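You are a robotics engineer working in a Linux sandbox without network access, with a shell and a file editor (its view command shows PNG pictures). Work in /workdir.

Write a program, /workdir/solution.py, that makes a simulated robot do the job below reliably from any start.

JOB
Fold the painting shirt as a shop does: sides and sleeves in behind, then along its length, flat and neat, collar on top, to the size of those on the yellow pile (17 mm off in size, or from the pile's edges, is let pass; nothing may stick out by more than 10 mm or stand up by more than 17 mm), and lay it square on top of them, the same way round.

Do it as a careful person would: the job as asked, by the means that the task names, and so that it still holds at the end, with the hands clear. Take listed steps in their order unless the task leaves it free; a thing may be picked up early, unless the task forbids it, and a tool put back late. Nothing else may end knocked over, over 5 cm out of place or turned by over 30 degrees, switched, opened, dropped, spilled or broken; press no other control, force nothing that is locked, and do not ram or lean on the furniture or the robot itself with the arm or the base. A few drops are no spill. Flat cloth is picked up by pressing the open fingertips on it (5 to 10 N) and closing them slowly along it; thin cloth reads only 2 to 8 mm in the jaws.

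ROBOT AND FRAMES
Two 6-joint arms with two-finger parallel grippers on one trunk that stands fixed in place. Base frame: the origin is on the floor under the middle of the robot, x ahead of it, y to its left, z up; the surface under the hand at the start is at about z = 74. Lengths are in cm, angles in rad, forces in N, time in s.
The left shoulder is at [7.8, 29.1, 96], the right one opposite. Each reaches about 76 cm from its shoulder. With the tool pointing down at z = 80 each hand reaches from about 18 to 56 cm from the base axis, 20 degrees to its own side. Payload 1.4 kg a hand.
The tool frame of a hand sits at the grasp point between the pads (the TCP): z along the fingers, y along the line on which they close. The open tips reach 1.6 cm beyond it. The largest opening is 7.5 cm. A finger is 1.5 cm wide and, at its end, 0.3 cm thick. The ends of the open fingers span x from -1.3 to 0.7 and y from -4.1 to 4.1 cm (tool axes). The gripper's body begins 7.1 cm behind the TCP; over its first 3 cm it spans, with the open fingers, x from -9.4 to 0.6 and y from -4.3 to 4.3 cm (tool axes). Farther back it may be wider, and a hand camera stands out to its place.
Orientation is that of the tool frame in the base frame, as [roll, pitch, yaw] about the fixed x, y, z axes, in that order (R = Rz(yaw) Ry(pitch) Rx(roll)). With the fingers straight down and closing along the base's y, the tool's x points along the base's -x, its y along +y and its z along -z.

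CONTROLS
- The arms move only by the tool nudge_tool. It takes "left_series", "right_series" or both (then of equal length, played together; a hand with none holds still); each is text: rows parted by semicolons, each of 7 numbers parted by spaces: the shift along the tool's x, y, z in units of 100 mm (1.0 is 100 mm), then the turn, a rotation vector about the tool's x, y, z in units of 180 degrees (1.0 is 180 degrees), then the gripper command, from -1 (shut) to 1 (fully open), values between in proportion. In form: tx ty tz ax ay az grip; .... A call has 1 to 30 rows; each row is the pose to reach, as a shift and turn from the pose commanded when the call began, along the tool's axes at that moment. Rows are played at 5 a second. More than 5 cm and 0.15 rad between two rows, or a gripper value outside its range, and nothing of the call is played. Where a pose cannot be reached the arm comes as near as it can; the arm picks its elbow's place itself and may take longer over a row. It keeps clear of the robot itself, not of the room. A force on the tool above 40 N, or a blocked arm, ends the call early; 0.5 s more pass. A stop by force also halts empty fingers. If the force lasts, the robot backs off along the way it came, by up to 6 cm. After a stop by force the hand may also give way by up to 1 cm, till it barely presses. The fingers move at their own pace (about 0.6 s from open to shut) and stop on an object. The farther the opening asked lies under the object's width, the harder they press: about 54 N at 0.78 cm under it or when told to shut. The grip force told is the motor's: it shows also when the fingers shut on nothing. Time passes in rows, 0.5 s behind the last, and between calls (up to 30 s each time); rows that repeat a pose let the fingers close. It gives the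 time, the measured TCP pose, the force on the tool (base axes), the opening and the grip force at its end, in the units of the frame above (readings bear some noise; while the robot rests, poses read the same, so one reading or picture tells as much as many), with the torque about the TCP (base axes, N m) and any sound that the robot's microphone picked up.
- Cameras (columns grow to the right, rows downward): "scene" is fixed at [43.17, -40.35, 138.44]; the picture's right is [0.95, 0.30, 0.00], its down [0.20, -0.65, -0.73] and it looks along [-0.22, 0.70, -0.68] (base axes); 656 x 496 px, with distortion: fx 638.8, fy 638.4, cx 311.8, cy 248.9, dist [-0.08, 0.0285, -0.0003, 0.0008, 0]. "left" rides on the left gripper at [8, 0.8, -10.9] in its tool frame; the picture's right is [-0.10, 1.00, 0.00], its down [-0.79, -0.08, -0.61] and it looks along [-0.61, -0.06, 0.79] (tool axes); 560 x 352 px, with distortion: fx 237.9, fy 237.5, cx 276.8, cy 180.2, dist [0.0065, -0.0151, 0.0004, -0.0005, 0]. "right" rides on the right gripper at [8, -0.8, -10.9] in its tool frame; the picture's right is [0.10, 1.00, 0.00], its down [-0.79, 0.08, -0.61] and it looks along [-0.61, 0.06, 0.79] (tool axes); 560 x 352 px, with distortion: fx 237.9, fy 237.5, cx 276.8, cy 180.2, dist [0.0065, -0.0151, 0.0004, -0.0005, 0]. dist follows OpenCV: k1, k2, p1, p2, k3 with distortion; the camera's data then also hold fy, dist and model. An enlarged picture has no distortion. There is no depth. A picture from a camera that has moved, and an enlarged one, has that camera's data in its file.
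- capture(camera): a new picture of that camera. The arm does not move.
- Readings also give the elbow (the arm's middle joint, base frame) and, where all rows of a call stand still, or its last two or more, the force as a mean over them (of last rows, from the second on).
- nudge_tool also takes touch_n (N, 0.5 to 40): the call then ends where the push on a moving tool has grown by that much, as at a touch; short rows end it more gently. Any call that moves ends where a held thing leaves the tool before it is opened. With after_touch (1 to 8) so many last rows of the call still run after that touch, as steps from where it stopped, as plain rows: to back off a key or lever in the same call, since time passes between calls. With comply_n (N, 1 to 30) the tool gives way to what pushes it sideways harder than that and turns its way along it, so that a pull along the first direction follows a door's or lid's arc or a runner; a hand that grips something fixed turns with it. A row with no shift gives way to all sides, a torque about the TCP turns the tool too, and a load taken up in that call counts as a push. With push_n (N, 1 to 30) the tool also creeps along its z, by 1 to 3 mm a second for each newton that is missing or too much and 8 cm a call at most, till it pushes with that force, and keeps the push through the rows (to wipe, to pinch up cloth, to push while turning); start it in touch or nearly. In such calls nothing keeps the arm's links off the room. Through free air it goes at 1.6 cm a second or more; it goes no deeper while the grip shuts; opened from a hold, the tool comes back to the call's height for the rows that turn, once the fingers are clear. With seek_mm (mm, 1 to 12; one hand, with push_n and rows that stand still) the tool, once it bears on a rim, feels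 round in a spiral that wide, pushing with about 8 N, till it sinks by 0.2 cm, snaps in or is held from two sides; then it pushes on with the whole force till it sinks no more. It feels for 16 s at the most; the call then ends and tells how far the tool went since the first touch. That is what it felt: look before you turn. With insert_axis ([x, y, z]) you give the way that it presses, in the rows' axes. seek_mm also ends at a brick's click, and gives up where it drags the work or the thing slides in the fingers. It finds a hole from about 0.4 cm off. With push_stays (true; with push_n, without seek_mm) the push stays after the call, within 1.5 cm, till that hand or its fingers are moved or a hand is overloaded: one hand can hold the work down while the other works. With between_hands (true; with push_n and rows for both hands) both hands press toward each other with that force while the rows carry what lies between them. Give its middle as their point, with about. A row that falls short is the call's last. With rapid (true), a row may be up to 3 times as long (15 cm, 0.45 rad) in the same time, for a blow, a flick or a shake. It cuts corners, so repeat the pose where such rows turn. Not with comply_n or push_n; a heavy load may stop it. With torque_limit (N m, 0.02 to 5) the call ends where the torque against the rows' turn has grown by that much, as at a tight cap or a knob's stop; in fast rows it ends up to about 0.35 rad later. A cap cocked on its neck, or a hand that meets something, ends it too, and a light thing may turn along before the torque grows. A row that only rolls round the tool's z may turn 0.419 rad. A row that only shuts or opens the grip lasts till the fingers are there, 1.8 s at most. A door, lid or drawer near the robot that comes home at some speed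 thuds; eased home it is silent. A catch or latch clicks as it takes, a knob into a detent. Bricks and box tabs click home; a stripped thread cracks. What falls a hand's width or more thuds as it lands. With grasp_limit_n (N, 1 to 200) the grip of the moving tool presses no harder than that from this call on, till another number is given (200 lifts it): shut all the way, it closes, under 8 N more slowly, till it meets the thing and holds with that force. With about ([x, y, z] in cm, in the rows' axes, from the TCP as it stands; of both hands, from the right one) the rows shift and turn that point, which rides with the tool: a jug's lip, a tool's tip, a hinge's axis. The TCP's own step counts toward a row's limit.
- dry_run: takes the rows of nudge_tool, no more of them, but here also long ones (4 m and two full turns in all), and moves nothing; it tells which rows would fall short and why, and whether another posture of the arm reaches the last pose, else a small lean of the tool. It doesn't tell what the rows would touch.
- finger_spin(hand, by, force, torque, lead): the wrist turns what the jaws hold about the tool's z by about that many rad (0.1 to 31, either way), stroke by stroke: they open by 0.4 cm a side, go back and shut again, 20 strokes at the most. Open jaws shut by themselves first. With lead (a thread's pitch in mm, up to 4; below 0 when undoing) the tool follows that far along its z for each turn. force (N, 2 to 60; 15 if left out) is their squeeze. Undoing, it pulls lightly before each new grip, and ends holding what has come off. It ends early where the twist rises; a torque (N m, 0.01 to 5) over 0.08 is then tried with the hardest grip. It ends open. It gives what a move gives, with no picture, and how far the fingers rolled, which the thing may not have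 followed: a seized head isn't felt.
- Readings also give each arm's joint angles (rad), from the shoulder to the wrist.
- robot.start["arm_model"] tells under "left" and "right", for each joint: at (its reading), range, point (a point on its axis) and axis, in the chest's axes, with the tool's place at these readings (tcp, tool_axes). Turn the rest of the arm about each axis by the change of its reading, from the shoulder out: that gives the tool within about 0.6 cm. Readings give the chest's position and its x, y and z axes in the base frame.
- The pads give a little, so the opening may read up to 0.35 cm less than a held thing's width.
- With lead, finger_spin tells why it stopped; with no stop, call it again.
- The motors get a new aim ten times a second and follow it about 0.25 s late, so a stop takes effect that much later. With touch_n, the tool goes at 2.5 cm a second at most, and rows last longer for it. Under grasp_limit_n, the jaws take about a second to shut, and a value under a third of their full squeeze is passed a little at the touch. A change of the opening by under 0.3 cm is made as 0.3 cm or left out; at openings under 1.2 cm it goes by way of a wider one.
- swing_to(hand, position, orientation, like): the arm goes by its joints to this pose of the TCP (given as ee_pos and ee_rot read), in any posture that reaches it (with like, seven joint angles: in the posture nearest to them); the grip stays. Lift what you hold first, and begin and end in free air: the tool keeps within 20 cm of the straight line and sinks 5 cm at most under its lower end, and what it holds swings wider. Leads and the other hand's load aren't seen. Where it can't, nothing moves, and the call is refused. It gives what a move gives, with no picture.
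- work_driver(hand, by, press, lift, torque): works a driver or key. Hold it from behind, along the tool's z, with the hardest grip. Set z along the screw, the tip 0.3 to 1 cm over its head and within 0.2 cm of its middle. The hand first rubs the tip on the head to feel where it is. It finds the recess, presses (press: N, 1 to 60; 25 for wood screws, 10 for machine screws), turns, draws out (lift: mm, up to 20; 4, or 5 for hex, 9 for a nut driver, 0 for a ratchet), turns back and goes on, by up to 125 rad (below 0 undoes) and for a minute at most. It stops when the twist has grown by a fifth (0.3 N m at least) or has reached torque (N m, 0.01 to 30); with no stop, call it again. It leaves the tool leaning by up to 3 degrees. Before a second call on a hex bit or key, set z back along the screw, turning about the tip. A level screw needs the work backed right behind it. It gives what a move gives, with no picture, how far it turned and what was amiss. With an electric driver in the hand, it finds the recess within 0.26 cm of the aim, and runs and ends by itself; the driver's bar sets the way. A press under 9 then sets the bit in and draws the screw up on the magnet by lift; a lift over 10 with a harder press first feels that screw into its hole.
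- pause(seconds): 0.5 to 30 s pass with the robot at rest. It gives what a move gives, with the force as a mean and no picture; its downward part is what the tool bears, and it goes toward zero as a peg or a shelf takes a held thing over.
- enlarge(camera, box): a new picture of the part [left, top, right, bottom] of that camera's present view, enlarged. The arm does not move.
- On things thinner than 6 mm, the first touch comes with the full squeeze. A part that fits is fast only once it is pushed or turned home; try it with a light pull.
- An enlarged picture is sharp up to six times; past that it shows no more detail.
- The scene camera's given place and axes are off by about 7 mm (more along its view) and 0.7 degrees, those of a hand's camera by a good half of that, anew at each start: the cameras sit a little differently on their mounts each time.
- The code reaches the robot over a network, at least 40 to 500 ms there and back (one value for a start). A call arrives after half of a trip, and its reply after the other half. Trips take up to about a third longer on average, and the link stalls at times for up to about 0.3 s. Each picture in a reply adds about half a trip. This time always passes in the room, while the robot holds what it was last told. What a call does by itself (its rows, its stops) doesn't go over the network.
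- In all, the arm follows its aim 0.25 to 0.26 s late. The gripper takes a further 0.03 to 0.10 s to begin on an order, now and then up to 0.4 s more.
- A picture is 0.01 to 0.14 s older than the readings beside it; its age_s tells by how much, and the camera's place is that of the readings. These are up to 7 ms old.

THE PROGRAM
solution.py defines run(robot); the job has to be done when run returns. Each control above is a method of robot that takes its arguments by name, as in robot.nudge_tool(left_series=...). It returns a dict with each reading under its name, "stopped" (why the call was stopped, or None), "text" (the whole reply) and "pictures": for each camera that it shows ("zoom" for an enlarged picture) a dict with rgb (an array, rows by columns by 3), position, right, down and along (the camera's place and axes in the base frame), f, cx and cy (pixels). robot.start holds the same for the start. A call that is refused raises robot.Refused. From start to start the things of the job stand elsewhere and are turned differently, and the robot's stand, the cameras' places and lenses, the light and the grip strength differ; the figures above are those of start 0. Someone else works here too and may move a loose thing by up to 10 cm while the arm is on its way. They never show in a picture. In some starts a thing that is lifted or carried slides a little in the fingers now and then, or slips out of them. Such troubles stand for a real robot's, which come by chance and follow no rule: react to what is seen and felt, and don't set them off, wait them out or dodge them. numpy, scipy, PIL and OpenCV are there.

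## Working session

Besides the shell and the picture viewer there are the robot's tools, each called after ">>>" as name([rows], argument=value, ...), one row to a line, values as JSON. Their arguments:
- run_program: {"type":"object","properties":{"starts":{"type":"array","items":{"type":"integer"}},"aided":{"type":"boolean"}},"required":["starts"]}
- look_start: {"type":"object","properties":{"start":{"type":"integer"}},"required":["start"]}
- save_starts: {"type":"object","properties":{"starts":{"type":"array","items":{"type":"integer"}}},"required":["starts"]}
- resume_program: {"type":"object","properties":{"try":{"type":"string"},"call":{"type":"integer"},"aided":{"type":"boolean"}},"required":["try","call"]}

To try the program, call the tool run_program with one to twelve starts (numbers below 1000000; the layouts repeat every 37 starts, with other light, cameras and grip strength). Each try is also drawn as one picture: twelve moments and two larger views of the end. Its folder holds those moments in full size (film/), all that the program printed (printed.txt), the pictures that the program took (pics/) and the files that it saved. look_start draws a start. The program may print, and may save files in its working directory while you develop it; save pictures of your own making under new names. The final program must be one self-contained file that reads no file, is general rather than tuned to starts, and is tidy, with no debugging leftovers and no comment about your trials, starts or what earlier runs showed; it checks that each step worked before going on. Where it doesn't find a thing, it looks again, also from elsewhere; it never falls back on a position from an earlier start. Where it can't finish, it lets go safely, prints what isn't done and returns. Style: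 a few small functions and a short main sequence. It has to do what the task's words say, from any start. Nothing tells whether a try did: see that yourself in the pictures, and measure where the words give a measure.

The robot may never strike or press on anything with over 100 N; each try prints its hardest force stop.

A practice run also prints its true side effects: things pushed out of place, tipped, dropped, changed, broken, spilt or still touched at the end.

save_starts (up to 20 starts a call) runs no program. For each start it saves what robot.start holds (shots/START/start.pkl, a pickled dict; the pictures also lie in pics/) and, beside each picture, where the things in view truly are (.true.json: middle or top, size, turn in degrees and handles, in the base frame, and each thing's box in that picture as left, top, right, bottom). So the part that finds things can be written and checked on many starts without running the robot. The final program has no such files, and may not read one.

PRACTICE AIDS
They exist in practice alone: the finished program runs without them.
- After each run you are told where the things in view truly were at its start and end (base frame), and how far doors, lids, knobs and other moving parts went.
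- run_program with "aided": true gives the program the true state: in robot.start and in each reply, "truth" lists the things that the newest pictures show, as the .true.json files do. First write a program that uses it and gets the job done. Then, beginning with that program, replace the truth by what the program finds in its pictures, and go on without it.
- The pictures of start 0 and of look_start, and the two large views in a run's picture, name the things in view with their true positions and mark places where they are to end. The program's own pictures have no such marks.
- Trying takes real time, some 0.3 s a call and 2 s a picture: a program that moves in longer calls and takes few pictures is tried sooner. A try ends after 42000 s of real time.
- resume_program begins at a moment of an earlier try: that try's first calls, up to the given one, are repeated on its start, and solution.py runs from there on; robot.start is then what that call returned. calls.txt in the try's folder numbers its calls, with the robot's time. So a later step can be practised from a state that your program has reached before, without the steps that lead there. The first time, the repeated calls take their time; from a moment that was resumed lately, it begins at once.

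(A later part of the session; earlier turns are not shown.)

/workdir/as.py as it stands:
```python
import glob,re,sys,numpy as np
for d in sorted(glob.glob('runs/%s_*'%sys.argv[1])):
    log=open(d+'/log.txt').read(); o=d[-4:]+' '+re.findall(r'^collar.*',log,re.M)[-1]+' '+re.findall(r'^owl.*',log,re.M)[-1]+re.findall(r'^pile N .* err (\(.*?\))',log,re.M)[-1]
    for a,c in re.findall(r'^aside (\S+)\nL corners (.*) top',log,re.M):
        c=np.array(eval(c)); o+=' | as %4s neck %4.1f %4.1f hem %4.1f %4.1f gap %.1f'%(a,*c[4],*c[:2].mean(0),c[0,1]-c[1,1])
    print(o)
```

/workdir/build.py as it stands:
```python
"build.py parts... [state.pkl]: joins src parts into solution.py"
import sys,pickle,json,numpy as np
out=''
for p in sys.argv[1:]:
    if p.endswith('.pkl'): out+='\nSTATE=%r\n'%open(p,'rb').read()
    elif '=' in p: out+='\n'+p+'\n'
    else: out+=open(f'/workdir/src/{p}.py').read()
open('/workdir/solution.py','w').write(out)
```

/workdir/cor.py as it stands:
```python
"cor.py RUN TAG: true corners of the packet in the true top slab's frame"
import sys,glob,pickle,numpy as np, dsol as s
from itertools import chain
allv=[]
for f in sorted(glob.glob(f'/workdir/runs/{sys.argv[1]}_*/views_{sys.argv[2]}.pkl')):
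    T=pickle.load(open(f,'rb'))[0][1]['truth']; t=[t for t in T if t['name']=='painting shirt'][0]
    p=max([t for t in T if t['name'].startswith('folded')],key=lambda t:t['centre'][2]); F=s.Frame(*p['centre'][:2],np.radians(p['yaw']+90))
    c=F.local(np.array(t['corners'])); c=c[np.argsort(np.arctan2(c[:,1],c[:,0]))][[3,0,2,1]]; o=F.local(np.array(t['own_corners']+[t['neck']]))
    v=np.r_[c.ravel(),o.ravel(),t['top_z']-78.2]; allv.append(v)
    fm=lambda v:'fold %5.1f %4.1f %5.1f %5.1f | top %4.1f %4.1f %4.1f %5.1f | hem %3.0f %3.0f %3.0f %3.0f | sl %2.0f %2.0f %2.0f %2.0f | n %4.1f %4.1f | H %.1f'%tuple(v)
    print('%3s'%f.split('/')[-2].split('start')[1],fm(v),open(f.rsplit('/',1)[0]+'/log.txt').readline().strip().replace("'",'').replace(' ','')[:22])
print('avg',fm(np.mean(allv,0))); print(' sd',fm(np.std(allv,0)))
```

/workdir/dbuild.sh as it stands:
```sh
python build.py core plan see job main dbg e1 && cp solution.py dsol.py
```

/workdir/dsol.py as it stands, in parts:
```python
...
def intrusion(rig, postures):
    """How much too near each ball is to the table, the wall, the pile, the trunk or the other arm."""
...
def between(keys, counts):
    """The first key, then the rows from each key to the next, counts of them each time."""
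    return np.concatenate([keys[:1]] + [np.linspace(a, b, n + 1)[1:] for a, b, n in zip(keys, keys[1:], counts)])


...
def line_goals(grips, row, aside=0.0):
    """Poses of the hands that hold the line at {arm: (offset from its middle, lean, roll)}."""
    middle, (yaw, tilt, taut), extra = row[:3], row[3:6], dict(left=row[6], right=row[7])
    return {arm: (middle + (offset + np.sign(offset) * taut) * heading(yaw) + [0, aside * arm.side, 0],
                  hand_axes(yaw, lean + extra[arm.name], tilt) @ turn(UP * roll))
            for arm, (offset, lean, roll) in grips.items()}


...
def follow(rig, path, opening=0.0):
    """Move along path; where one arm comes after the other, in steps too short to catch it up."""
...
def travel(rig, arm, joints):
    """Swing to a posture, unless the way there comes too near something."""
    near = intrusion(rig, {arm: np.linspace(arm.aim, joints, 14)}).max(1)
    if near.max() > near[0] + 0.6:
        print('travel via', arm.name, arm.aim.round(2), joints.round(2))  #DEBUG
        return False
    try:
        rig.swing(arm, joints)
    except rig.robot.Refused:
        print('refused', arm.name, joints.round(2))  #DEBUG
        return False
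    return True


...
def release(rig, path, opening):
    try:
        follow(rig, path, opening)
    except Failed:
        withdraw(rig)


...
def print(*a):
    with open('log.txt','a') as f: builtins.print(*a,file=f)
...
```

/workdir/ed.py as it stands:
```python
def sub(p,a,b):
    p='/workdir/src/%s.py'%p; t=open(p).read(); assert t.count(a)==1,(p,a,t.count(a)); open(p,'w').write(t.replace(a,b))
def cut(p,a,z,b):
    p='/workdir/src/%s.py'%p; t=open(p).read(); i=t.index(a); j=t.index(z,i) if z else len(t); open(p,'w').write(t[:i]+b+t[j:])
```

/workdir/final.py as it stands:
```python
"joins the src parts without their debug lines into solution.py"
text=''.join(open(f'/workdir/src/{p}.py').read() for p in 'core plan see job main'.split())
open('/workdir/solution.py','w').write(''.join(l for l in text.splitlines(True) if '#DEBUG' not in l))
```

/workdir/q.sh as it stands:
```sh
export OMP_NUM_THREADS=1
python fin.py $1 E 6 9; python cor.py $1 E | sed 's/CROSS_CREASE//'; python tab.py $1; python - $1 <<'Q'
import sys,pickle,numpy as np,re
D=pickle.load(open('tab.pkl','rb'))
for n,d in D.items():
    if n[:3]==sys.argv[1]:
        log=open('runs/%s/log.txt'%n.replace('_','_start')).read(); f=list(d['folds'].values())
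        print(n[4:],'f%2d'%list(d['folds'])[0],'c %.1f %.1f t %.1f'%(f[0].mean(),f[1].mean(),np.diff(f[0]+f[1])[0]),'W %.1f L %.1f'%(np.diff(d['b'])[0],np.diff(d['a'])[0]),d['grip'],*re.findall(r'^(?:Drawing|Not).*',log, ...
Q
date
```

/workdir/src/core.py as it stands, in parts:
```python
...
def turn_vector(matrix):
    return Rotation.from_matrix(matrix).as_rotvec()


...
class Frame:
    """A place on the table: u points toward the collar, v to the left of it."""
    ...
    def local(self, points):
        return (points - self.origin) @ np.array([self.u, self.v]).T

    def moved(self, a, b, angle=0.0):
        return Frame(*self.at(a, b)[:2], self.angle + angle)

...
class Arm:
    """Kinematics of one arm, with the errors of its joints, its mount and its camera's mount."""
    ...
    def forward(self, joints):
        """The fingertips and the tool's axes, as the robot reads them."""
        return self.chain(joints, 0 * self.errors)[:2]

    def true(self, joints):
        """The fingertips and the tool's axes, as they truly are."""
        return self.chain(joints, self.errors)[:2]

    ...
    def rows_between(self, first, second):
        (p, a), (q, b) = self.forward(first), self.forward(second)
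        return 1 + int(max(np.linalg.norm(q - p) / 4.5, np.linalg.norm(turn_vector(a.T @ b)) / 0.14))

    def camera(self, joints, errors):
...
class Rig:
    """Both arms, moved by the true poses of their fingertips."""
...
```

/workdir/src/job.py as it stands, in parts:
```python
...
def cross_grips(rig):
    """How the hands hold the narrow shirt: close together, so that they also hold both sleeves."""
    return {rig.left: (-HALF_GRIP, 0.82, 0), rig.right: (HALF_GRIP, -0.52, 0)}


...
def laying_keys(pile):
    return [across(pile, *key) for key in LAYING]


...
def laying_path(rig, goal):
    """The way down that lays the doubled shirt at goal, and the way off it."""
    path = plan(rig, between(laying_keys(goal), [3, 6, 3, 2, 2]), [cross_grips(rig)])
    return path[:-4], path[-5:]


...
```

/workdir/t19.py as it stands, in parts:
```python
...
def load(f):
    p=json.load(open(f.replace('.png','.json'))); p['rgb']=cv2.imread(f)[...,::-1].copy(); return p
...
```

>>> run_program(starts=[5166,5167,5168,5169,5170,5171,5172,5173,5174,5175,5176,5177], aided=true)

```text
start 5166: the program ran to its end; ended at 293 s after 142 calls; force stops 0; side effects: none; picture: runs/076_start5166/film.png
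truly, at the start (base frame, cm): painting shirt middle [43.9, 2.6, 74.2], its own corners (two of the hem, then the upper outer ends) [[18.6, 15.8, 74.2], [23.3, -17.2, 74.2], [58.8, -20.8, 74.3], [51.7, 29.2, 74.3]], the middle of its top edge [64.0, 5.4, 74.2], 100% lying open; folded painting shirt middle [31.0, -32.5, 77.1], turned -90.0 degrees; folded painting shirt middle [32.0, -32.1, 75.0], turned -92.0 degrees
truly, at the end (base frame, cm): painting shirt middle [30.1, -32.9, 79.2], its own corners (two of the hem, then the upper outer ends) [[39.7, -30.3, 78.9], [39.6, -35.0, 78.9], [33.9, -26.7, 79.5], [33.5, -39.8, 79.1]], the middle of its top edge [41.6, -33.1, 78.3], 26% lying open; folded painting shirt middle [31.0, -32.4, 77.1], turned -90.0 degrees; folded painting shirt middle [32.0, -32.1, 75.0], turned -92.0 degrees

start 5167: the program ran to its end; ended at 264 s after 174 calls; force stops 0; side effects: sh pile was pushed out of place; picture: runs/076_start5167/film.png
truly, at the start (base frame, cm): painting shirt middle [47.0, 6.8, 74.2], its own corners (two of the hem, then the upper outer ends) [[20.0, 16.0, 74.2], [29.7, -15.9, 74.2], [65.3, -14.0, 74.3], [50.6, 34.3, 74.3]], the middle of its top edge [66.4, 12.7, 74.2], 100% lying open; folded painting shirt middle [29.8, -37.6, 77.1], turned -81.0 degrees; folded painting shirt middle [30.9, -36.4, 75.0], turned -83.0 degrees
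truly, at the end (base frame, cm): painting shirt middle [27.7, -22.2, 79.6], its own corners (two of the hem, then the upper outer ends) [[36.9, -17.6, 78.6], [37.7, -26.0, 78.6], [30.6, -17.9, 79.5], [31.2, -27.8, 79.1]], the middle of its top edge [38.6, -23.6, 78.3], 26% lying open; folded painting shirt middle [29.8, -22.0, 77.1], turned -95.0 degrees; folded painting shirt middle [30.8, -22.3, 75.0], turned -95.0 degrees

start 5168: the program ran to its end; ended at 295 s after 153 calls; force stops 0; side effects: sh pile was pushed out of place; picture: runs/076_start5168/film.png
truly, at the start (base frame, cm): painting shirt middle [43.1, 6.0, 74.2], its own corners (two of the hem, then the upper outer ends) [[17.0, 17.6, 74.2], [23.8, -15.0, 74.2], [59.5, -16.3, 74.3], [49.2, 33.1, 74.3]], the middle of its top edge [63.0, 10.2, 74.2], 100% lying open; folded painting shirt middle [35.4, -41.6, 77.1], turned -77.0 degrees; folded painting shirt middle [36.5, -40.4, 75.0], turned -80.0 degrees
truly, at the end (base frame, cm): painting shirt middle [33.7, -36.0, 79.4], its own corners (two of the hem, then the upper outer ends) [[42.1, -31.9, 78.3], [44.2, -37.8, 78.5], [35.5, -31.3, 79.6], [36.1, -41.6, 79.1]], the middle of its top edge [44.5, -35.0, 78.6], 24% lying open; folded painting shirt middle [34.4, -35.6, 77.1], turned -82.0 degrees; folded painting shirt middle [35.5, -34.6, 75.0], turned -82.0 degrees

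start 5169: the program ran to its end; ended at 317 s after 174 calls; force stops 0; side effects: sh pile was pushed out of place; picture: runs/076_start5169/film.png
truly, at the start (base frame, cm): painting shirt middle [43.3, 2.0, 74.2], its own corners (two of the hem, then the upper outer ends) [[21.4, 20.2, 74.2], [19.1, -13.0, 74.2], [53.0, -24.0, 74.3], [56.5, 26.3, 74.3]], the middle of its top edge [63.5, 0.5, 74.2], 100% lying open; folded painting shirt middle [31.2, -41.9, 77.1], turned -75.0 degrees; folded painting shirt middle [32.2, -40.7, 75.0], turned -78.0 degrees
truly, at the end (base frame, cm): painting shirt middle [29.8, -23.3, 79.3], its own corners (two of the hem, then the upper outer ends) [[39.5, -22.2, 78.6], [38.4, -26.4, 78.6], [33.9, -17.9, 79.8], [32.8, -29.9, 79.4]], the middle of its top edge [41.1, -25.7, 78.3], 27% lying open; folded painting shirt middle [30.3, -23.6, 77.1], turned -96.0 degrees; folded painting shirt middle [31.3, -23.7, 75.0], turned -96.0 degrees

start 5170: the program ran to its end; ended at 250 s after 151 calls; force stops 0; side effects: sh pile was pushed out of place; picture: runs/076_start5170/film.png
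truly, at the start (base frame, cm): painting shirt middle [46.9, 2.3, 74.2], its own corners (two of the hem, then the upper outer ends) [[22.5, 17.0, 74.2], [25.2, -16.2, 74.2], [60.4, -22.0, 74.3], [56.3, 28.3, 74.3]], the middle of its top edge [67.1, 3.9, 74.2], 100% lying open; folded painting shirt middle [39.0, -41.0, 77.1], turned -93.0 degrees; folded painting shirt middle [40.0, -41.1, 75.0], turned -96.0 degrees
truly, at the end (base frame, cm): painting shirt middle [37.8, -35.1, 79.3], its own corners (two of the hem, then the upper outer ends) [[44.8, -28.1, 78.6], [46.4, -34.5, 78.5], [41.3, -30.1, 79.5], [42.3, -39.4, 79.9]], the middle of its top edge [49.1, -32.5, 78.3], 28% lying open; folded painting shirt middle [39.2, -34.6, 77.1], turned -77.0 degrees; folded painting shirt middle [40.3, -33.6, 75.0], turned -78.0 degrees

start 5171: the program ran to its end; ended at 274 s after 151 calls; force stops 0; side effects: sh pile was pushed out of place; picture: runs/076_start5171/film.png
truly, at the start (base frame, cm): painting shirt middle [43.6, 4.6, 74.2], its own corners (two of the hem, then the upper outer ends) [[23.1, 24.5, 74.2], [18.3, -8.5, 74.2], [51.2, -22.0, 74.3], [58.6, 27.9, 74.3]], the middle of its top edge [63.7, 1.6, 74.2], 100% lying open; folded painting shirt middle [37.7, -42.9, 77.1], turned -68.0 degrees; folded painting shirt middle [38.5, -42.1, 75.0], turned -71.0 degrees
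truly, at the end (base frame, cm): painting shirt middle [34.2, -35.1, 79.4], its own corners (two of the hem, then the upper outer ends) [[43.4, -31.9, 78.3], [43.5, -36.6, 78.5], [36.7, -29.6, 79.8], [37.7, -41.6, 79.4]], the middle of its top edge [45.7, -32.7, 78.3], 25% lying open; folded painting shirt middle [35.2, -34.4, 77.1], turned -82.0 degrees; folded painting shirt middle [36.3, -33.4, 75.0], turned -82.0 degrees

start 5172: the program ran to its end; ended at 280 s after 158 calls; force stops 0; side effects: sh pile was pushed out of place; picture: runs/076_start5172/film.png
truly, at the start (base frame, cm): painting shirt middle [43.9, 6.9, 74.2], its own corners (two of the hem, then the upper outer ends) [[17.6, 17.9, 74.2], [25.1, -14.5, 74.2], [60.7, -15.2, 74.3], [49.4, 34.0, 74.3]], the middle of its top edge [63.7, 11.4, 74.2], 100% lying open; folded painting shirt middle [31.8, -35.1, 77.1], turned -109.0 degrees; folded painting shirt middle [32.7, -34.8, 75.0], turned -112.0 degrees
truly, at the end (base frame, cm): painting shirt middle [32.5, -28.8, 79.3], its own corners (two of the hem, then the upper outer ends) [[42.1, -27.8, 78.6], [41.9, -32.4, 79.0], [35.9, -23.6, 79.5], [36.4, -34.7, 79.2]], the middle of its top edge [43.6, -29.9, 78.3], 26% lying open; folded painting shirt middle [33.6, -29.2, 77.1], turned -92.0 degrees; folded painting shirt middle [34.5, -29.2, 75.0], turned -92.0 degrees

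start 5173: the program ran to its end; ended at 278 s after 155 calls; force stops 0; side effects: none; picture: runs/076_start5173/film.png
truly, at the start (base frame, cm): painting shirt middle [43.3, -2.7, 74.2], its own corners (two of the hem, then the upper outer ends) [[20.9, 14.9, 74.2], [19.5, -18.4, 74.2], [53.7, -28.4, 74.3], [55.8, 22.0, 74.3]], the middle of its top edge [63.6, -3.6, 74.2], 100% lying open; folded painting shirt middle [33.6, -38.9, 77.1], turned -84.0 degrees; folded painting shirt middle [34.8, -38.1, 75.0], turned -87.0 degrees
truly, at the end (base frame, cm): painting shirt middle [32.4, -36.2, 79.2], its own corners (two of the hem, then the upper outer ends) [[41.1, -34.5, 79.6], [43.1, -37.0, 79.0], [35.6, -29.8, 79.4], [36.2, -41.6, 79.1]], the middle of its top edge [43.3, -35.5, 78.7], 26% lying open; folded painting shirt middle [33.4, -35.7, 77.1], turned -83.0 degrees; folded painting shirt middle [34.5, -34.8, 75.0], turned -84.0 degrees

start 5174: the program ran to its end; ended at 306 s after 145 calls; force stops 0; side effects: none; picture: runs/076_start5174/film.png
truly, at the start (base frame, cm): painting shirt middle [46.0, 4.4, 74.2], its own corners (two of the hem, then the upper outer ends) [[21.5, 19.0, 74.2], [24.4, -14.2, 74.2], [59.6, -19.8, 74.3], [55.3, 30.5, 74.3]], the middle of its top edge [66.2, 6.1, 74.2], 100% lying open; folded painting shirt middle [37.5, -32.8, 77.1], turned -84.0 degrees; folded painting shirt middle [38.7, -32.0, 75.0], turned -87.0 degrees
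truly, at the end (base frame, cm): painting shirt middle [36.4, -33.4, 79.2], its own corners (two of the hem, then the upper outer ends) [[47.1, -28.7, 78.6], [46.6, -35.9, 79.1], [39.4, -29.3, 79.4], [39.9, -39.5, 79.1]], the middle of its top edge [47.4, -32.6, 78.3], 26% lying open; folded painting shirt middle [37.5, -32.8, 77.1], turned -84.0 degrees; folded painting shirt middle [38.7, -32.0, 75.0], turned -87.0 degrees

start 5175: the program ran to its end; ended at 306 s after 161 calls; force stops 0; side effects: sh pile was pushed out of place; picture: runs/076_start5175/film.png
truly, at the start (base frame, cm): painting shirt middle [45.7, 1.2, 74.2], its own corners (two of the hem, then the upper outer ends) [[19.7, 13.0, 74.2], [26.3, -19.7, 74.2], [61.9, -21.2, 74.3], [51.9, 28.2, 74.2]], the middle of its top edge [65.6, 5.3, 74.2], 100% lying open; folded painting shirt middle [33.0, -45.5, 77.1], turned -117.0 degrees; folded painting shirt middle [33.9, -45.1, 75.0], turned -119.0 degrees
truly, at the end (base frame, cm): painting shirt middle [35.3, -33.9, 79.3], its own corners (two of the hem, then the upper outer ends) [[45.3, -31.5, 78.6], [45.1, -34.6, 78.9], [37.7, -29.1, 79.7], [39.4, -39.7, 79.2]], the middle of its top edge [46.2, -33.6, 78.3], 25% lying open; folded painting shirt middle [36.5, -33.5, 77.1], turned -87.0 degrees; folded painting shirt middle [37.6, -32.9, 75.0], turned -87.0 degrees

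start 5176: the program ran to its end; ended at 284 s after 158 calls; force stops 0; side effects: sh pile was pushed out of place; picture: runs/076_start5176/film.png
truly, at the start (base frame, cm): painting shirt middle [47.6, -4.3, 74.2], its own corners (two of the hem, then the upper outer ends) [[22.2, 8.6, 74.2], [27.2, -24.3, 74.2], [62.8, -27.5, 74.3], [55.1, 22.4, 74.3]], the middle of its top edge [67.7, -1.2, 74.2], 100% lying open; folded painting shirt middle [34.3, -43.5, 77.1], turned -92.0 degrees; folded painting shirt middle [35.3, -43.4, 75.0], turned -94.0 degrees
truly, at the end (base frame, cm): painting shirt middle [33.1, -34.2, 79.3], its own corners (two of the hem, then the upper outer ends) [[42.3, -29.3, 78.6], [42.3, -36.4, 78.5], [35.9, -28.6, 80.4], [38.5, -36.1, 79.3]], the middle of its top edge [44.5, -33.9, 78.3], 28% lying open; folded painting shirt middle [34.4, -34.2, 77.1], turned -84.0 degrees; folded painting shirt middle [35.5, -33.5, 75.0], turned -84.0 degrees

start 5177: the program ran to its end; ended at 269 s after 151 calls; force stops 0; side effects: sh pile was pushed out of place; picture: runs/076_start5177/film.png
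truly, at the start (base frame, cm): painting shirt middle [43.5, 11.2, 74.2], its own corners (two of the hem, then the upper outer ends) [[17.1, 22.0, 74.2], [24.8, -10.4, 74.2], [60.5, -10.8, 74.3], [48.8, 38.4, 74.3]], the middle of its top edge [63.2, 15.8, 74.2], 100% lying open; folded painting shirt middle [34.5, -37.1, 77.1], turned -106.0 degrees; folded painting shirt middle [35.5, -37.1, 75.0], turned -108.0 degrees
truly, at the end (base frame, cm): painting shirt middle [35.5, -31.3, 79.5], its own corners (two of the hem, then the upper outer ends) [[44.2, -26.4, 78.5], [45.0, -33.3, 79.0], [38.4, -27.5, 80.2], [39.8, -35.7, 79.1]], the middle of its top edge [46.3, -32.1, 78.5], 26% lying open; folded painting shirt middle [36.0, -31.2, 77.1], turned -89.0 degrees; folded painting shirt middle [37.1, -31.1, 75.0], turned -90.0 degrees
```

```bash
cd /workdir && export OMP_NUM_THREADS=1; python final.py; python as.py 076; bash q.sh 076
```

```text
5166 collar 291 -0.2 3.3 owl [ 0.7 -0.9](0.0 0.2 1) | as -0.4,0.4 neck  9.2  0.1 hem  7.5  0.4 gap 5.7 | as -0.4,-0.1 neck  9.9 -0.8 hem  8.2 -0.0 gap 4.5
5167 collar 270 -1.0 6.5 owl [ 0.5 -0.7](-0.1 0.2 1) | as -0.4,-0.1 neck  9.0 -0.9 hem  7.4  0.9 gap 8.3
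5168 collar 262 -0.6 3.2 owl [ 0.8 -0.8](-1.0 0.1 1) | as -0.2,0.0 neck  9.2 -0.7 hem  8.3 -0.5 gap 6.0
5169 collar 296 0.1 2.3 owl [0.7 0. ](0.2 -0.1 1) | as -0.0,0.1 neck  9.9 -1.2 hem  8.1 -0.1 gap 4.6
5170 collar 307 0.8 5.9 owl [ 0.2 -0.2](-1.0 -0.2 1) | as 0.3,0.5 neck  9.0  0.1 hem  6.5  1.7 gap 6.4
5171 collar 312 0.6 -0.9 owl [ 1.6 -0.8](-0.0 0.2 2) | as 0.3,0.3 neck  8.8  0.4 hem  7.2 -1.0 gap 4.7
5172 collar 293 0.7 -4.0 owl [ 1.1 -1. ](-0.4 0.2 2) | as -0.0,-0.6 neck  8.9 -0.7 hem  7.8 -0.7 gap 5.1 | as -0.0,-0.7 neck  8.7 -0.2 hem  8.1 -0.3 gap 4.8
5173 collar 288 0.5 3.2 owl [ 0.6 -0.3](-1.4 -0.4 0) | as 0.2,1.2 neck  8.1  0.2 hem  7.4  0.3 gap 3.1 | as 0.3,0.5 neck  8.9 -1.1 hem  8.1 -0.8 gap 2.9
5174 collar 266 -0.8 5.8 owl [ 0.9 -0.7](-0.1 0.2 0) | as -0.6,0.3 neck  8.3  0.2 hem  8.2  0.5 gap 7.1 | as -0.6,0.1 neck  8.7 -0.9 hem  8.7 -0.4 gap 6.9
5175 collar 279 -1.2 -0.4 owl [ 1.5 -0.8](-1.7 -0.2 1) | as -0.2,-0.7 neck  8.0 -0.8 hem  7.1 -0.4 gap 4.2 | as -0.2,-0.9 neck  8.6 -0.3 hem  8.1  0.3 gap 3.9
5176 collar 303 -0.2 2.5 owl [ 0.7 -0.7](0.1 0.0 1) | as -0.1,-0.5 neck  8.6 -0.6 hem  7.1  0.6 gap 6.6
5177 collar 298 -0.4 1.0 owl [ 0.4 -0.4](0.7 -0.2 1) | as 0.0,-0.5 neck  8.3 -1.4 hem  7.1  0.7 gap 6.0 | as 0.0,-0.5 neck  9.2 -0.9 hem  8.1  1.3 gap 6.6
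5166 fold -10.7  7.8 -10.6  -8.2 | top  9.6  8.1 10.4  -8.7 | hem   9   2   9  -3 | sl  3  6  2 -7 | n 10.6 -0.7 | H 2.9 None
5168 fold  -9.2  7.9 -10.4  -8.1 | top 10.5  6.8 10.3  -7.9 | hem   8   3   9  -4 | sl  2  4  1 -6 | n 10.1 -0.8 | H 3.3 None
5169 fold  -9.5  9.2 -10.6  -6.7 | top 10.9  8.1 10.1  -8.5 | hem   9   2   8  -2 | sl  3  6  3 -6 | n 11.0 -1.0 | H 2.8 None
5170 fold -11.9  7.1 -10.3  -9.1 | top  8.1  9.6 10.5  -8.3 | hem   7   5   7  -2 | sl  3  4  2 -5 | n 10.1 -0.2 | H 2.9 None
5171 fold -10.5  6.3 -10.7  -8.6 | top 10.4  7.4 10.4  -7.8 | hem   8   1   8  -3 | sl  2  5  1 -7 | n 10.6  0.2 | H 3.4 None
5172 fold -10.9  8.5 -11.0  -7.7 | top  8.8  9.5  9.6  -8.3 | hem   8   2   8  -3 | sl  2  6  3 -5 | n 10.0 -0.4 | H 3.0 None
5173 fold -10.6  8.1 -10.7  -8.4 | top  9.4  8.0  9.0  -9.8 | hem   8   0   9  -2 | sl  3  6  2 -6 | n  9.9 -1.0 | H 2.6 None
5174 fold -10.4  7.9 -10.8  -9.0 | top  9.1  7.8 10.0  -8.6 | hem  10   3   9  -4 | sl  2  3  2 -7 | n  9.9 -0.8 | H 2.9 None
5175 fold -10.9  7.6 -11.3  -8.4 | top  9.1  8.2  9.9  -8.5 | hem   9   2   9  -2 | sl  1  4  3 -6 | n  9.7 -0.6 | H 3.1 None
5176 fold -10.3  9.2 -11.3  -8.2 | top  8.6 10.2  9.2  -9.7 | hem   8   4   8  -3 | sl  2  5  4 -2 | n 10.1 -0.8 | H 2.8 None
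5177 fold -10.0  7.8  -9.7  -8.4 | top  9.6  8.9 10.1  -9.8 | hem   8   5   9  -2 | sl  2  4  4 -5 | n 10.3 -1.1 | H 3.5 None
avg fold -10.4  7.9 -10.7  -8.3 | top  9.5  8.4 10.0  -8.7 | hem   8   3   8  -3 | sl  2  5  2 -6 | n 10.2 -0.6 | H 3.0
 sd fold   0.7  0.8   0.4   0.6 | top  0.8  1.0  0.5   0.7 | hem   1   1   1   1 | sl  1  1  1  1 | n  0.4  0.4 | H 0.3
283
5166 f 1 c 8.1 8.4 t -0.3 W 18.5 L 22.7 (0.71, 0.85)
5168 f 1 c 7.9 7.9 t -2.1 W 18.0 L 22.7 (0.76, 0.71)
5169 f 1 c 8.4 8.6 t -0.6 W 18.9 L 23.1 (0.72, 0.7)
5170 f 1 c 8.3 8.5 t 0.5 W 19.7 L 23.1 (0.68, 0.68)
5171 f 1 c 7.3 8.7 t -0.9 W 18.3 L 22.5 (0.74, 0.87)
5172 f 1 c 8.5 8.1 t 0.1 W 18.0 L 22.1 (0.76, 0.86)
5173 f 1 c 8.3 8.3 t 0.8 W 19.1 L 22.1 (0.72, 0.68)
5174 f 1 c 8.5 8.3 t -2.5 W 18.5 L 22.7 (0.75, 0.68)
5175 f 1 c 8.3 8.3 t 0.7 W 18.4 L 22.3 (0.74, 0.68)
5176 f 1 c 9.6 8.4 t 0.5 W 19.9 L 22.6 (0.67, 0.67)
5177 f 1 c 8.6 8.7 t -1.2 W 19.3 L 22.6 (0.73, 0.7)
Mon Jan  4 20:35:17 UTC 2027
```

View /workdir/pics/C.png

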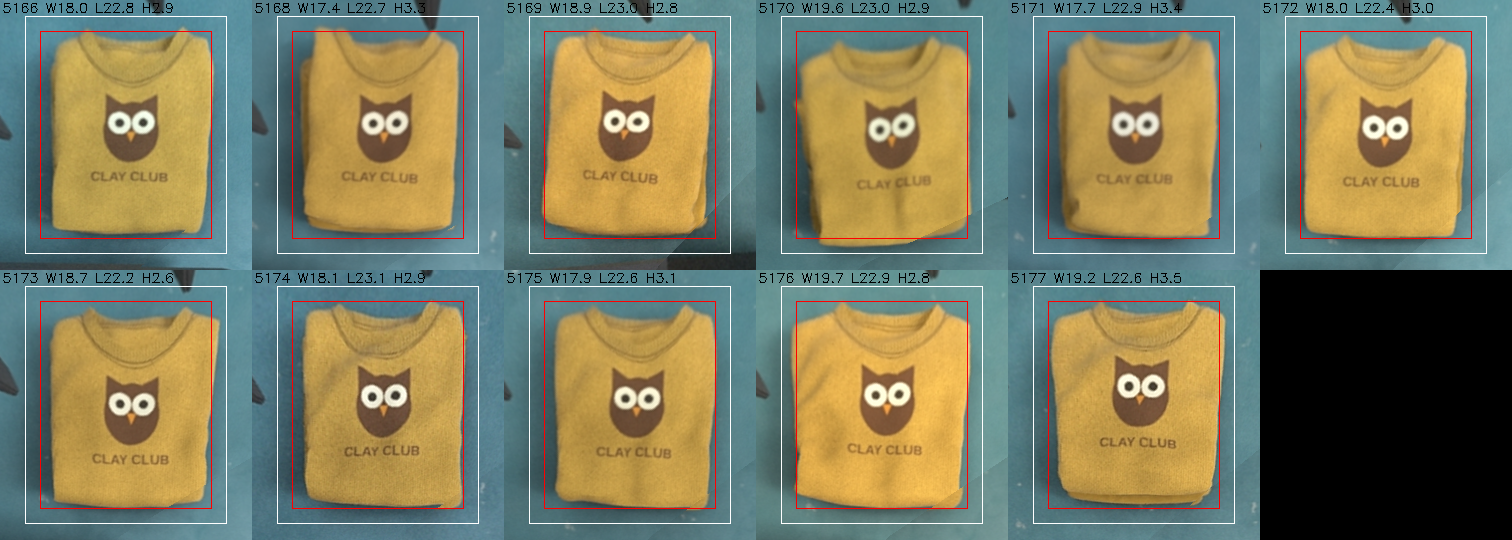

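```bash
cd /workdir; d=runs/076_start5167; grep -v "^pz" $d/log.txt | tail -42 | cut -c1-260; tail -32 $d/calls.txt | tr '\n' ';'; ls $d/film
```

```text
held [(0.28, [-0.4, -0.0, -0.2]), (0.3, [0.5, 0.5, 0.4])]
folds [21.4  8.2] 13.3 [1] [7.  9.5] eyes [32.7 -0. ] [-1.3 -0.4  0.1  0.4]
A corners [[0.5, -0.3], [-0.1, -16.4], [34.5, -25.5], [34.4, -5.6], [42.3, -0.3]] top 76.3
plan 2 1.0 1.6 9 1.1 gap 4.8
changed 0
press left 8.00 -0.0 12.7 right 8.00 0.1 5.4
press left 8.00 -0.0 11.0 right 10.60 0.1 9.3
shut 106.2 left 0.30 [-0.29  0.13 -0.43] right 0.30 [-0.13 -0.34 -0.28]
held [(0.3, [-0.2, -0.0, 0.2]), (0.3, [0.1, 0.1, -0.1])]
folds [22.7  5.5] 11.0 [1, -1] [8.5 8.9 9.4 7.8] eyes [32.8  0. ] [-1.9 -0.3  0.1  0.6]
B corners [[-0.1, 1.8], [-0.3, -3.0], [32.7, 4.2], [34.5, -6.3], [41.8, -0.1]] top 76.4
pile N (29.5 -37.6 10) miss 0.23 err (-0.3 0.1 1) lower (1.3 1.0 -2)
push to (29.3 -30.6 -6)
plan 1 0.0 0.0 0 0.0 gap False
changed 0
pile N (29.0 -31.2 -2) miss 0.18 err (-0.2 0.1 1) lower (1.1 0.1 0)
push to (29.8 -21.2 -7)
plan 1 0.0 0.0 0 0.0 gap False
changed 0
pile N (29.7 -21.8 -4) miss 0.12 err (-0.1 0.2 1) lower (1.0 -0.2 0)
N ends at 189.8
plan 1 0.0 1.6 14 1.0 gap 7.9
plan 1 0.7 0.7 0 0.0 gap 4.5
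changed 0
press left 10.00 -0.1 11.9 right 10.00 0.0 11.5
shut 207.8 left 0.64 [-0.52  0.1  -0.47] right 0.64 [-0.27 -0.18 -0.51]
over left [ 0.06 -0.01  1.97] right [0.12 0.1  2.31]
press left 10.00 -0.1 12.9 right 10.00 0.1 11.6
shut 218.2 left 0.69 [-0.36  0.1  -0.4 ] right 0.69 [-0.03 -0.08 -0.46]
deep left [-0.3   0.15 -0.05] right [ 0.06 -0.04 -0.11]
collar 270 -1.0 6.5
held [(0.69, [-0.2, -0.1, 0.1]), (0.69, [-0.0, 0.1, 0.1])]
owl [ 0.5 -0.7]
plan 1 0.0 1.5 13 1.1 gap 7.9
aside -0.4,-0.1
L corners [[6.7, 5.0], [8.2, -3.3], [0.5, 4.1], [1.9, -5.5], [9.0, -0.9]] top 86.2
goal -0.008053040753689412 -0.05721958211826968 -0.03954618867399634
Drawing back: row 8 steps farther than a row can; nothing moved
STOP stopped (right hand): the arm was blocke d (forearm on the other arm); the commanded pose is now the measured one [(7.5, [2.0, -9.8, 3.0])]
Not done: folding the shirt onto the pile; the left arm was stopped on its way.
L corners [[6.8, 4.7], [8.2, -3.6], [0.6, 4.0], [1.9, -5.9], [9.0, -1.1]] top 82.0
real 1694.2528457641602
142 213.4 s nudge_tool;143 218.2 s nudge_tool;144 218.4 s capture;145 225.3 s nudge_tool;146 225.6 s capture;147 230.7 s nudge_tool;148 231.0 s capture;149 233.0 s nudge_tool;150 234.2 s nudge_tool;151 235.5 s nudge_tool;152 237.3 s swing_to;153 238.7 s swing_to;154 240.0 s nudge_tool;155 241.6 s swing_to;156 241.9 s capture;157 243.6 s swing_to;158 245.5 s swing_to;159 245.7 s capture;160 247.8 s swing_to;161 248.1 s capture;162 250.3 s swing_to;163 250.6 s capture;164 252.6 s swing_to;165 253.8 s swing_to;166 254.1 s capture;167 255.4 s swing_to;168 255.7 s capture;169 258.3 s swing_to;170 259.4 s nudge_tool;171 260.6 s nudge_tool;172 261.9 s nudge_tool;173 263.9 s swing_to;00_0s.png
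01_23s.png
02_45s.png
03_50s.png
04_72s.png
05_92s.png
06_113s.png
07_136s.png
08_164s.png
09_185s.png
10_225s.png
11_264s.png
```

View /workdir/runs/076_start5167/film.png

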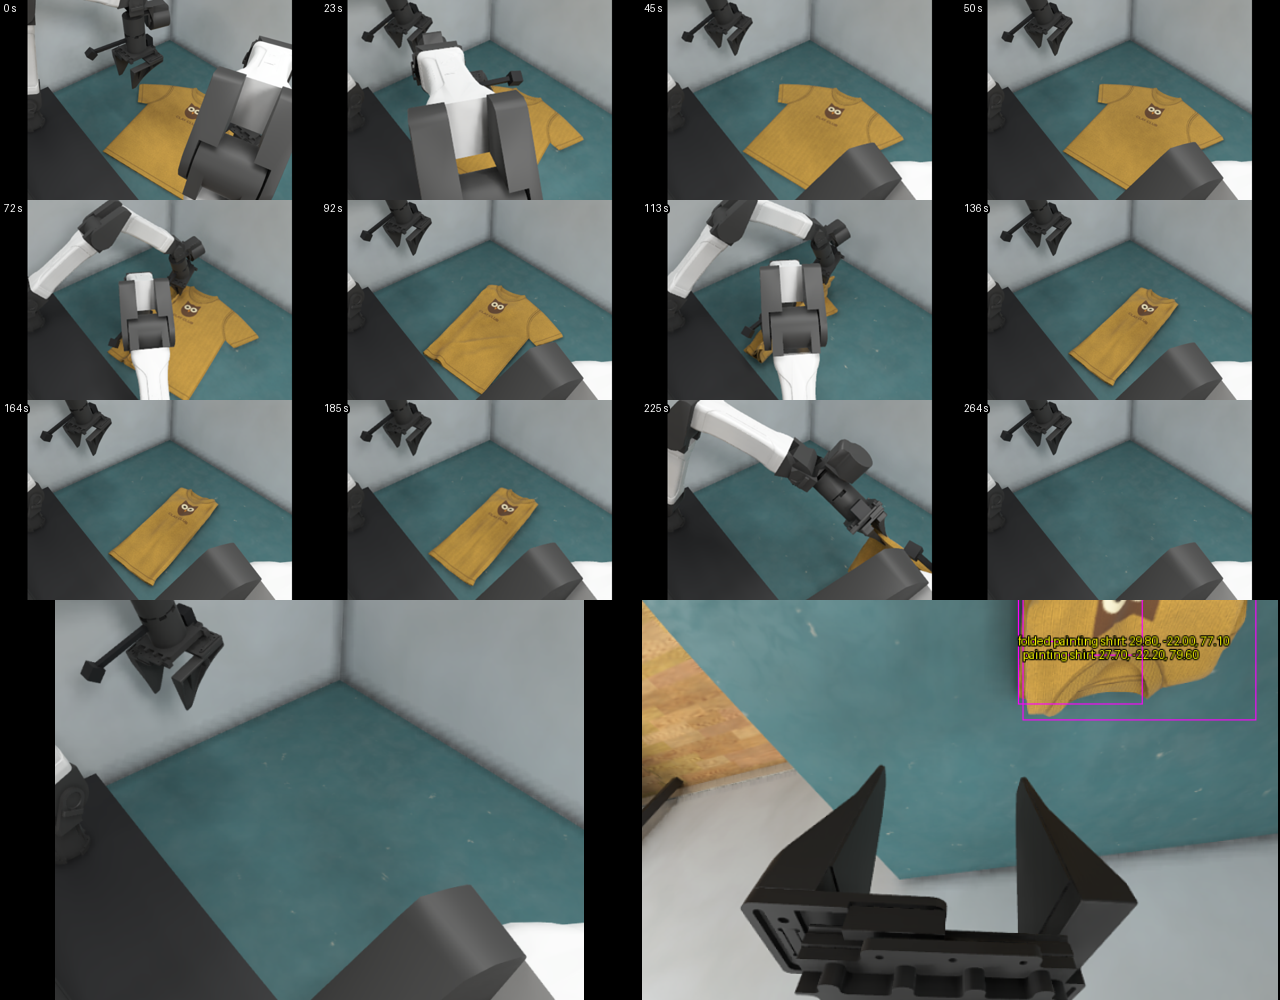

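```bash
cd /workdir && export OMP_NUM_THREADS=1; cat mock.py; cat > t24.py <<'E'
import pickle,numpy as np,dsol as s,builtins
s.print=builtins.print
st=pickle.load(open('runs/076_start5167/state_N.pkl','rb'))
rig=s.Rig.__new__(s.Rig); rig.arms=[]
for d in st['arms']:
    a=s.Arm.__new__(s.Arm); vars(a).update(d); rig.arms.append(a)
rig.left,rig.right=rig.arms; rig.trunk_room=3; rig.pile=s.Frame(*st['pile'])
goal=rig.pile.moved(-0.008053040753689412,-0.05721958211826968,-0.03954618867399634)
d,a=s.laying_path(rig,goal)
np.set_printoptions(precision=2,suppress=True,linewidth=200)
for p in d+a[1:]: print(p[rig.left],p[rig.right],*[np.r_[rig.pile.local(m.true(p[m])[0]),m.true(p[m])[0][2]].round(1) for m in rig.arms])
print(rig.right.low,rig.right.high)
E
python t24.py
```

```text
"kinematic stand-in: checks that plans exist and rows are legal"
import dsol as s, pickle, json, numpy as np, sys, os
class Mock:
    class Refused(Exception): pass
    def __init__(m,i):
        m.start=pickle.load(open(f'/workdir/shots/{i}/start.pkl','rb'))
        m.start['truth']=max((json.load(open(f'/workdir/shots/{i}/pics/000_{c}.true.json'))['things'] for c in ('scene','left','right')),key=len); m.t=0
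        if len(m.start['truth'])<3: m.start['truth']+=[dict(name='folded',centre=[38,-46,z],yaw=-90) for z in (75,77)]
        s.TRUTH[0]=m.start['truth']; PILE[0]=s.slabs(m.start['truth'])[0]
    def swing_to(m,**k): m.t+=2; return dict(stopped=None,text='',t=m.t)
    def dry_run(m,**k): return dict(text="")
    def nudge_tool(m,**k):
        for n,v in k.items():
            if 'series' in n:
                r=np.array([[0]*7]+[[float(x) for x in row.split()] for row in v.split(';')]); R=s.Rotation.from_rotvec(r[:,3:6]*np.pi)
                assert np.linalg.norm(np.diff(r[:,:3],axis=0),axis=1).max()<.5 and (R[1:]*R[:-1].inv()).magnitude().max()<.15 and abs(r[:,6]).max()<=1 and len(r)<=31
        m.t+=len(r)*.2+.5
        return dict(stopped=None,text='',t=m.t)
PILE=[0]
def take(rig,reply,moved):
    rig.t=reply['t']
    for a in rig.arms:
        a.joints=a.aim; a.force=np.array([0,0,max(0,20*(74.1-a.pose()[0][2]))]); a.width=max(a.opening,.6)
s.Rig.take=take
for k in 'snap keep save report_shirt report_pile'.split(): setattr(s,k,lambda *a,**k:None)
s.View=lambda rig,arm:1; s.check=s.inspect=s.sides=s.eye_points=s.scene=s.disturbed=lambda *a:None
def fs(rig):
    S=s.true_frame(rig.robot.start['truth']); s.park(rig); m=S.at(23,0)
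    for a in rig.arms: s.look(rig,a,[a.solve_view(m+[-b,o*a.side,u],m,r) for b,o,u,r in s.OUTLOOKS])
    return S
def fp(rig,shirt):
    s.look_down(rig,[rig.right],PILE[0].origin+4*s.UP,(.7,-.7)); rig.pile=PILE[0]
def ms(rig,e): s.look_down(rig,rig.arms,e.place.at(22,0),(e.place.angle+1.57,)); return e
pp=s.push_pile
def push(rig,goal): pp(rig,goal); PILE[0]=goal
s.find_shirt=fs; s.find_pile=fp; s.measure_shirt=ms; s.push_pile=push
def pr(*a):
    if a[0]=='plan': print('%.1f/%.1f@%d'%a[2:5]+(' g%.0f'%a[7] if a[7] is not False else ''),end=' | ')
    elif str(a[0]) in ('FAIL','Drawing back:','push to','travel via') or str(a[0]).startswith('Not'): print(*a,end=' | ')
s.print=pr; s.collar_turn=lambda *a:0.05; s.landing=lambda *a:(0.5,-2.0)
if __name__=='__main__':
    for i in (map(int,sys.argv[1:]) if len(sys.argv)>1 else s.VAR): print('\n',i,end=' '); s.run(Mock(i))
plan 1 0.0 1.5 13 1.1 gap 7.9
[ 0.88  0.52  1.49  0.17  1.18 -0.81] [-0.38 -0.11  2.18  0.66  0.89  1.22] [10.5  3.9 97.7] [10.1 -4.8 97.7]
[ 0.89  0.52  1.52  0.14  1.19 -0.81] [-0.38 -0.11  2.21  0.62  0.89  1.22] [10.3  3.9 96.9] [ 9.9 -4.8 96.9]
[ 0.89  0.52  1.55  0.11  1.19 -0.81] [-0.39 -0.11  2.24  0.59  0.89  1.22] [10.1  3.9 96. ] [ 9.7 -4.8 96. ]
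[ 0.9   0.53  1.58  0.07  1.19 -0.81] [-0.39 -0.1   2.27  0.56  0.89  1.21] [ 9.9  3.9 95.2] [ 9.5 -4.8 95.2]
[ 0.91  0.52  1.66  0.01  1.2  -0.78] [-0.4  -0.11  2.35  0.52  0.89  1.19] [ 8.5  4.  93.3] [ 8.1 -4.7 93.3]
[ 0.93  0.52  1.73 -0.05  1.2  -0.76] [-0.41 -0.1   2.42  0.48  0.9   1.18] [ 7.1  4.  91.4] [ 6.7 -4.7 91.4]
[ 0.95  0.53  1.8  -0.12  1.21 -0.73] [-0.43 -0.09  2.49  0.44  0.9   1.15] [ 5.7  4.1 89.4] [ 5.4 -4.6 89.5]
[ 0.97  0.54  1.86 -0.18  1.21 -0.7 ] [-0.44 -0.08  2.56  0.39  0.9   1.13] [ 4.3  4.1 87.5] [ 4.  -4.6 87.5]
[ 0.99  0.56  1.91 -0.25  1.22 -0.67] [-0.46 -0.05  2.62  0.34  0.91  1.11] [ 2.9  4.2 85.6] [ 2.6 -4.5 85.6]
[ 1.    0.58  1.96 -0.32  1.22 -0.65] [-0.48 -0.    2.68  0.28  0.91  1.08] [ 1.6  4.2 83.7] [ 1.2 -4.5 83.7]
[ 1.06  0.57  2.04 -0.39  1.31 -0.64] [-0.54 -0.02  2.78  0.2   0.88  1.01] [-0.5  4.4 82.6] [-0.8 -4.4 82.6]
[ 1.13  0.56  2.09 -0.42  1.42 -0.64] [-0.55  0.13  2.67  0.37  0.9   0.75] [-2.6  4.5 81.5] [-2.9 -4.4 81.5]
[ 1.12  0.58  2.19 -0.59  1.29 -0.65] [-0.65  0.67  2.38  0.71  0.72  0.09] [-4.6  4.7 80.4] [-5.  -4.4 80.4]
[ 1.08  0.52  2.26 -0.63  1.18 -0.66] [-0.68  0.77  2.24  0.97  0.76 -0.08] [-5.2  5.9 81.9] [-5.7 -5.5 81.9]
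[ 1.13  0.41  2.16 -0.25  1.32 -0.59] [-0.56 -0.21  2.69  0.65  1.16  0.81] [-5.8  7.  83.4] [-6.4 -6.7 83.4]
[ 1.11  0.32  2.23 -0.31  1.28 -0.52] [-0.76  0.09  2.53  0.87  0.96  0.4 ] [-6.4  7.6 85.8] [-7.  -7.1 85.8]
[ 1.03  0.27  2.38 -0.59  1.09 -0.35] [-0.82  0.39  2.34  1.15  0.93  0.18] [-7.   8.1 88.2] [-7.6 -7.6 88.2]
[-2.58 -1.54  0.03 -1.54  0.03 -2.06] [3.02 2.06 3.05 1.54 3.11 2.06]
```

```bash
cd /workdir && export OMP_NUM_THREADS=1; cat >> t24.py <<'E'
rows=s.between(s.laying_keys(goal),[3,6,3,2,2]); P=d+a[1:]
for i in range(9,17):
    G=s.line_goals(s.cross_grips(rig),rows[i]); o=[]
    for m in rig.arms:
        q=np.linspace(P[i-1][m],P[i][m],9); t=m.true(q)[0]
        o+=[np.degrees(s.turn_vector(m.true(P[i][m])[1]@G[m][1].T)).round(0),m.rows_between(q[0],q[-1]),(t[4]-(t[0]+t[-1])/2).round(1)]
    I=s.intrusion(rig,P[i])[0]
    print(i,*o,np.nonzero(I)[0],I[I>0])
E
python t24.py | tail -8
```

```text
9 [-0.  0. -0.] 1 [ 0. -0. -0.] [0. 0. 0.] 1 [ 0. -0. -0.] [250] [0.]
10 [-1.  0. -0.] 1 [-0. -0. -0.] [ 1. -0.  0.] 1 [-0. -0. -0.] [250] [0.]
11 [-0.  0. -0.] 1 [-0. -0. -0.] [ 2.  6. 11.] 2 [ 0.   0.  -0.1] [191] [0.]
12 [-6.  5. -7.] 1 [ 0.  -0.1 -0.1] [20.  1. 30.] 4 [-0.3  0.2  0. ] [ 75  77 191] [0.   0.   0.01]
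13 [ -9.   4. -10.] 1 [ 0. -0. -0.] [26. -0. 34.] 1 [-0.   0.  -0.1] [ 75 191] [0.   0.01]
14 [-0.  4. -3.] 2 [ 0.1 -0.2 -0.2] [-10.  11.   9.] 6 [-0.5  0.6  1. ] [ 75 191 193] [0.   0.01 0.  ]
15 [-6.  0. -2.] 1 [ 0. -0.  0.] [ 6.  0. 16.] 3 [-0.3  0.2 -0.1] [193] [0.]
16 [-19.   3.  -0.] 2 [ 0.1 -0.1 -0.1] [23. -3. 19.] 3 [-0.2  0.2 -0. ] [193] [0.01]
```

```bash
cd /workdir && export OMP_NUM_THREADS=1; python - <<'E'
from ed import *
sub('core','''        (p, a), (q, b) = self.forward(first), self.forward(second)
        return 1 + int(max(np.linalg.norm(q - p) / 4.5, np.linalg.norm(turn_vector(a.T @ b)) / 0.14))
''','''        """How many rows the way between two postures needs, judged by its fastest tenth."""
        tips, axes = self.forward(np.linspace(first, second, 11))
        steps = np.diff(tips, axis=0) / 4.6, turn_vector(axes[:-1].swapaxes(1, 2) @ axes[1:]) / 0.14
        return 1 + int(10 * np.linalg.norm(steps, axis=2).max())
''')
sub('plan','''    near = intrusion(rig, {arm: np.linspace(arm.aim, joints, 14)}).max(1)
''','''    ways = {each: np.linspace(each.aim, joints if each is arm else each.aim, 14) for each in rig.arms}
    near = intrusion(rig, ways).max(1)
''')
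sub('plan','''        follow(rig, path, opening)
    except Failed:''','''        follow(rig, path, opening)
    except (Failed, rig.robot.Refused):''')
E
bash dbuild.sh; nproc; for k in 0 1 2 3; do (python mock.py $(seq $k 4 36) > m$k.txt 2>&1 &) ; done; sleep 400; pgrep -f mock.py | wc -l; cat m?.txt | grep -c "^ [0-9]"; cat m?.txt | grep -o "^ [0-9]* \|travel via[^|]*\|Drawing[^|]*\|Not[^|]*\|Error.*" | tr '\n' ' ' | cut -c1-4000
```

```text
1
4
0
```

```bash
cd /workdir; for i in $(seq 56); do pgrep -f "python mock.py [0-3] " >/dev/null || break; sleep 10; done; pgrep -af "mock.py [0-3] " | wc -l; cat m?.txt | grep -c "^ [0-9]"; cat m?.txt | grep -o "^ [0-9]* \|travel via[^|]*\|Drawing[^|]*\|Not[^|]*\|Error.*" | tr '\n' ' ' | cut -c1-4000
```

```text
4
0
```

```bash
cd /workdir; for i in $(seq 56); do pgrep -f "^python mock.py" >/dev/null || break; sleep 10; done; ps -eo etime,time,args | grep "[m]ock.py [0-3]" | cut -c1-60; cat m?.txt | grep -c "^ [0-9]"; cat m?.txt | grep -o "^ [0-9]* \|travel via[^|]*\|Drawing[^|]*\|Not[^|]*\|Error.*" | tr '\n' ' ' | cut -c1-4000
```

```text
37
 0   4  travel via left [-0.06  0.59  1.35  1.16  1.14  1.7 ] [-0.45 -0.01  1.85  1.18  0.85  1.4 ]  travel via left [-0.06  0.59  1.35  1.16  1.14  1.7 ] [-0.43  0.52  2.08  0.48  0.61  1.7 ]   8   12   16   20  travel via left [-0.65 -0.43  2.2   1.34  0.81  1.4 ] [-0.54  0.22  2.53  0.41  0.61  1.7 ]  travel via left [0.16 0.68 1.47 0.49 1.57 0.38] [-0.3  -0.1   1.9   1.1   1.57  0.  ]   24   28   32   36   1   5   9   13   17   21   25   29   33   2   6   10   14   18   22   26   30   34   3   7  travel via left [-0.52 -0.32  2.11  1.25  0.83  1.4 ] [-0.46  0.3   2.43  0.37  0.61  1.7 ]   11   15   19   23   27   31   35  
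```

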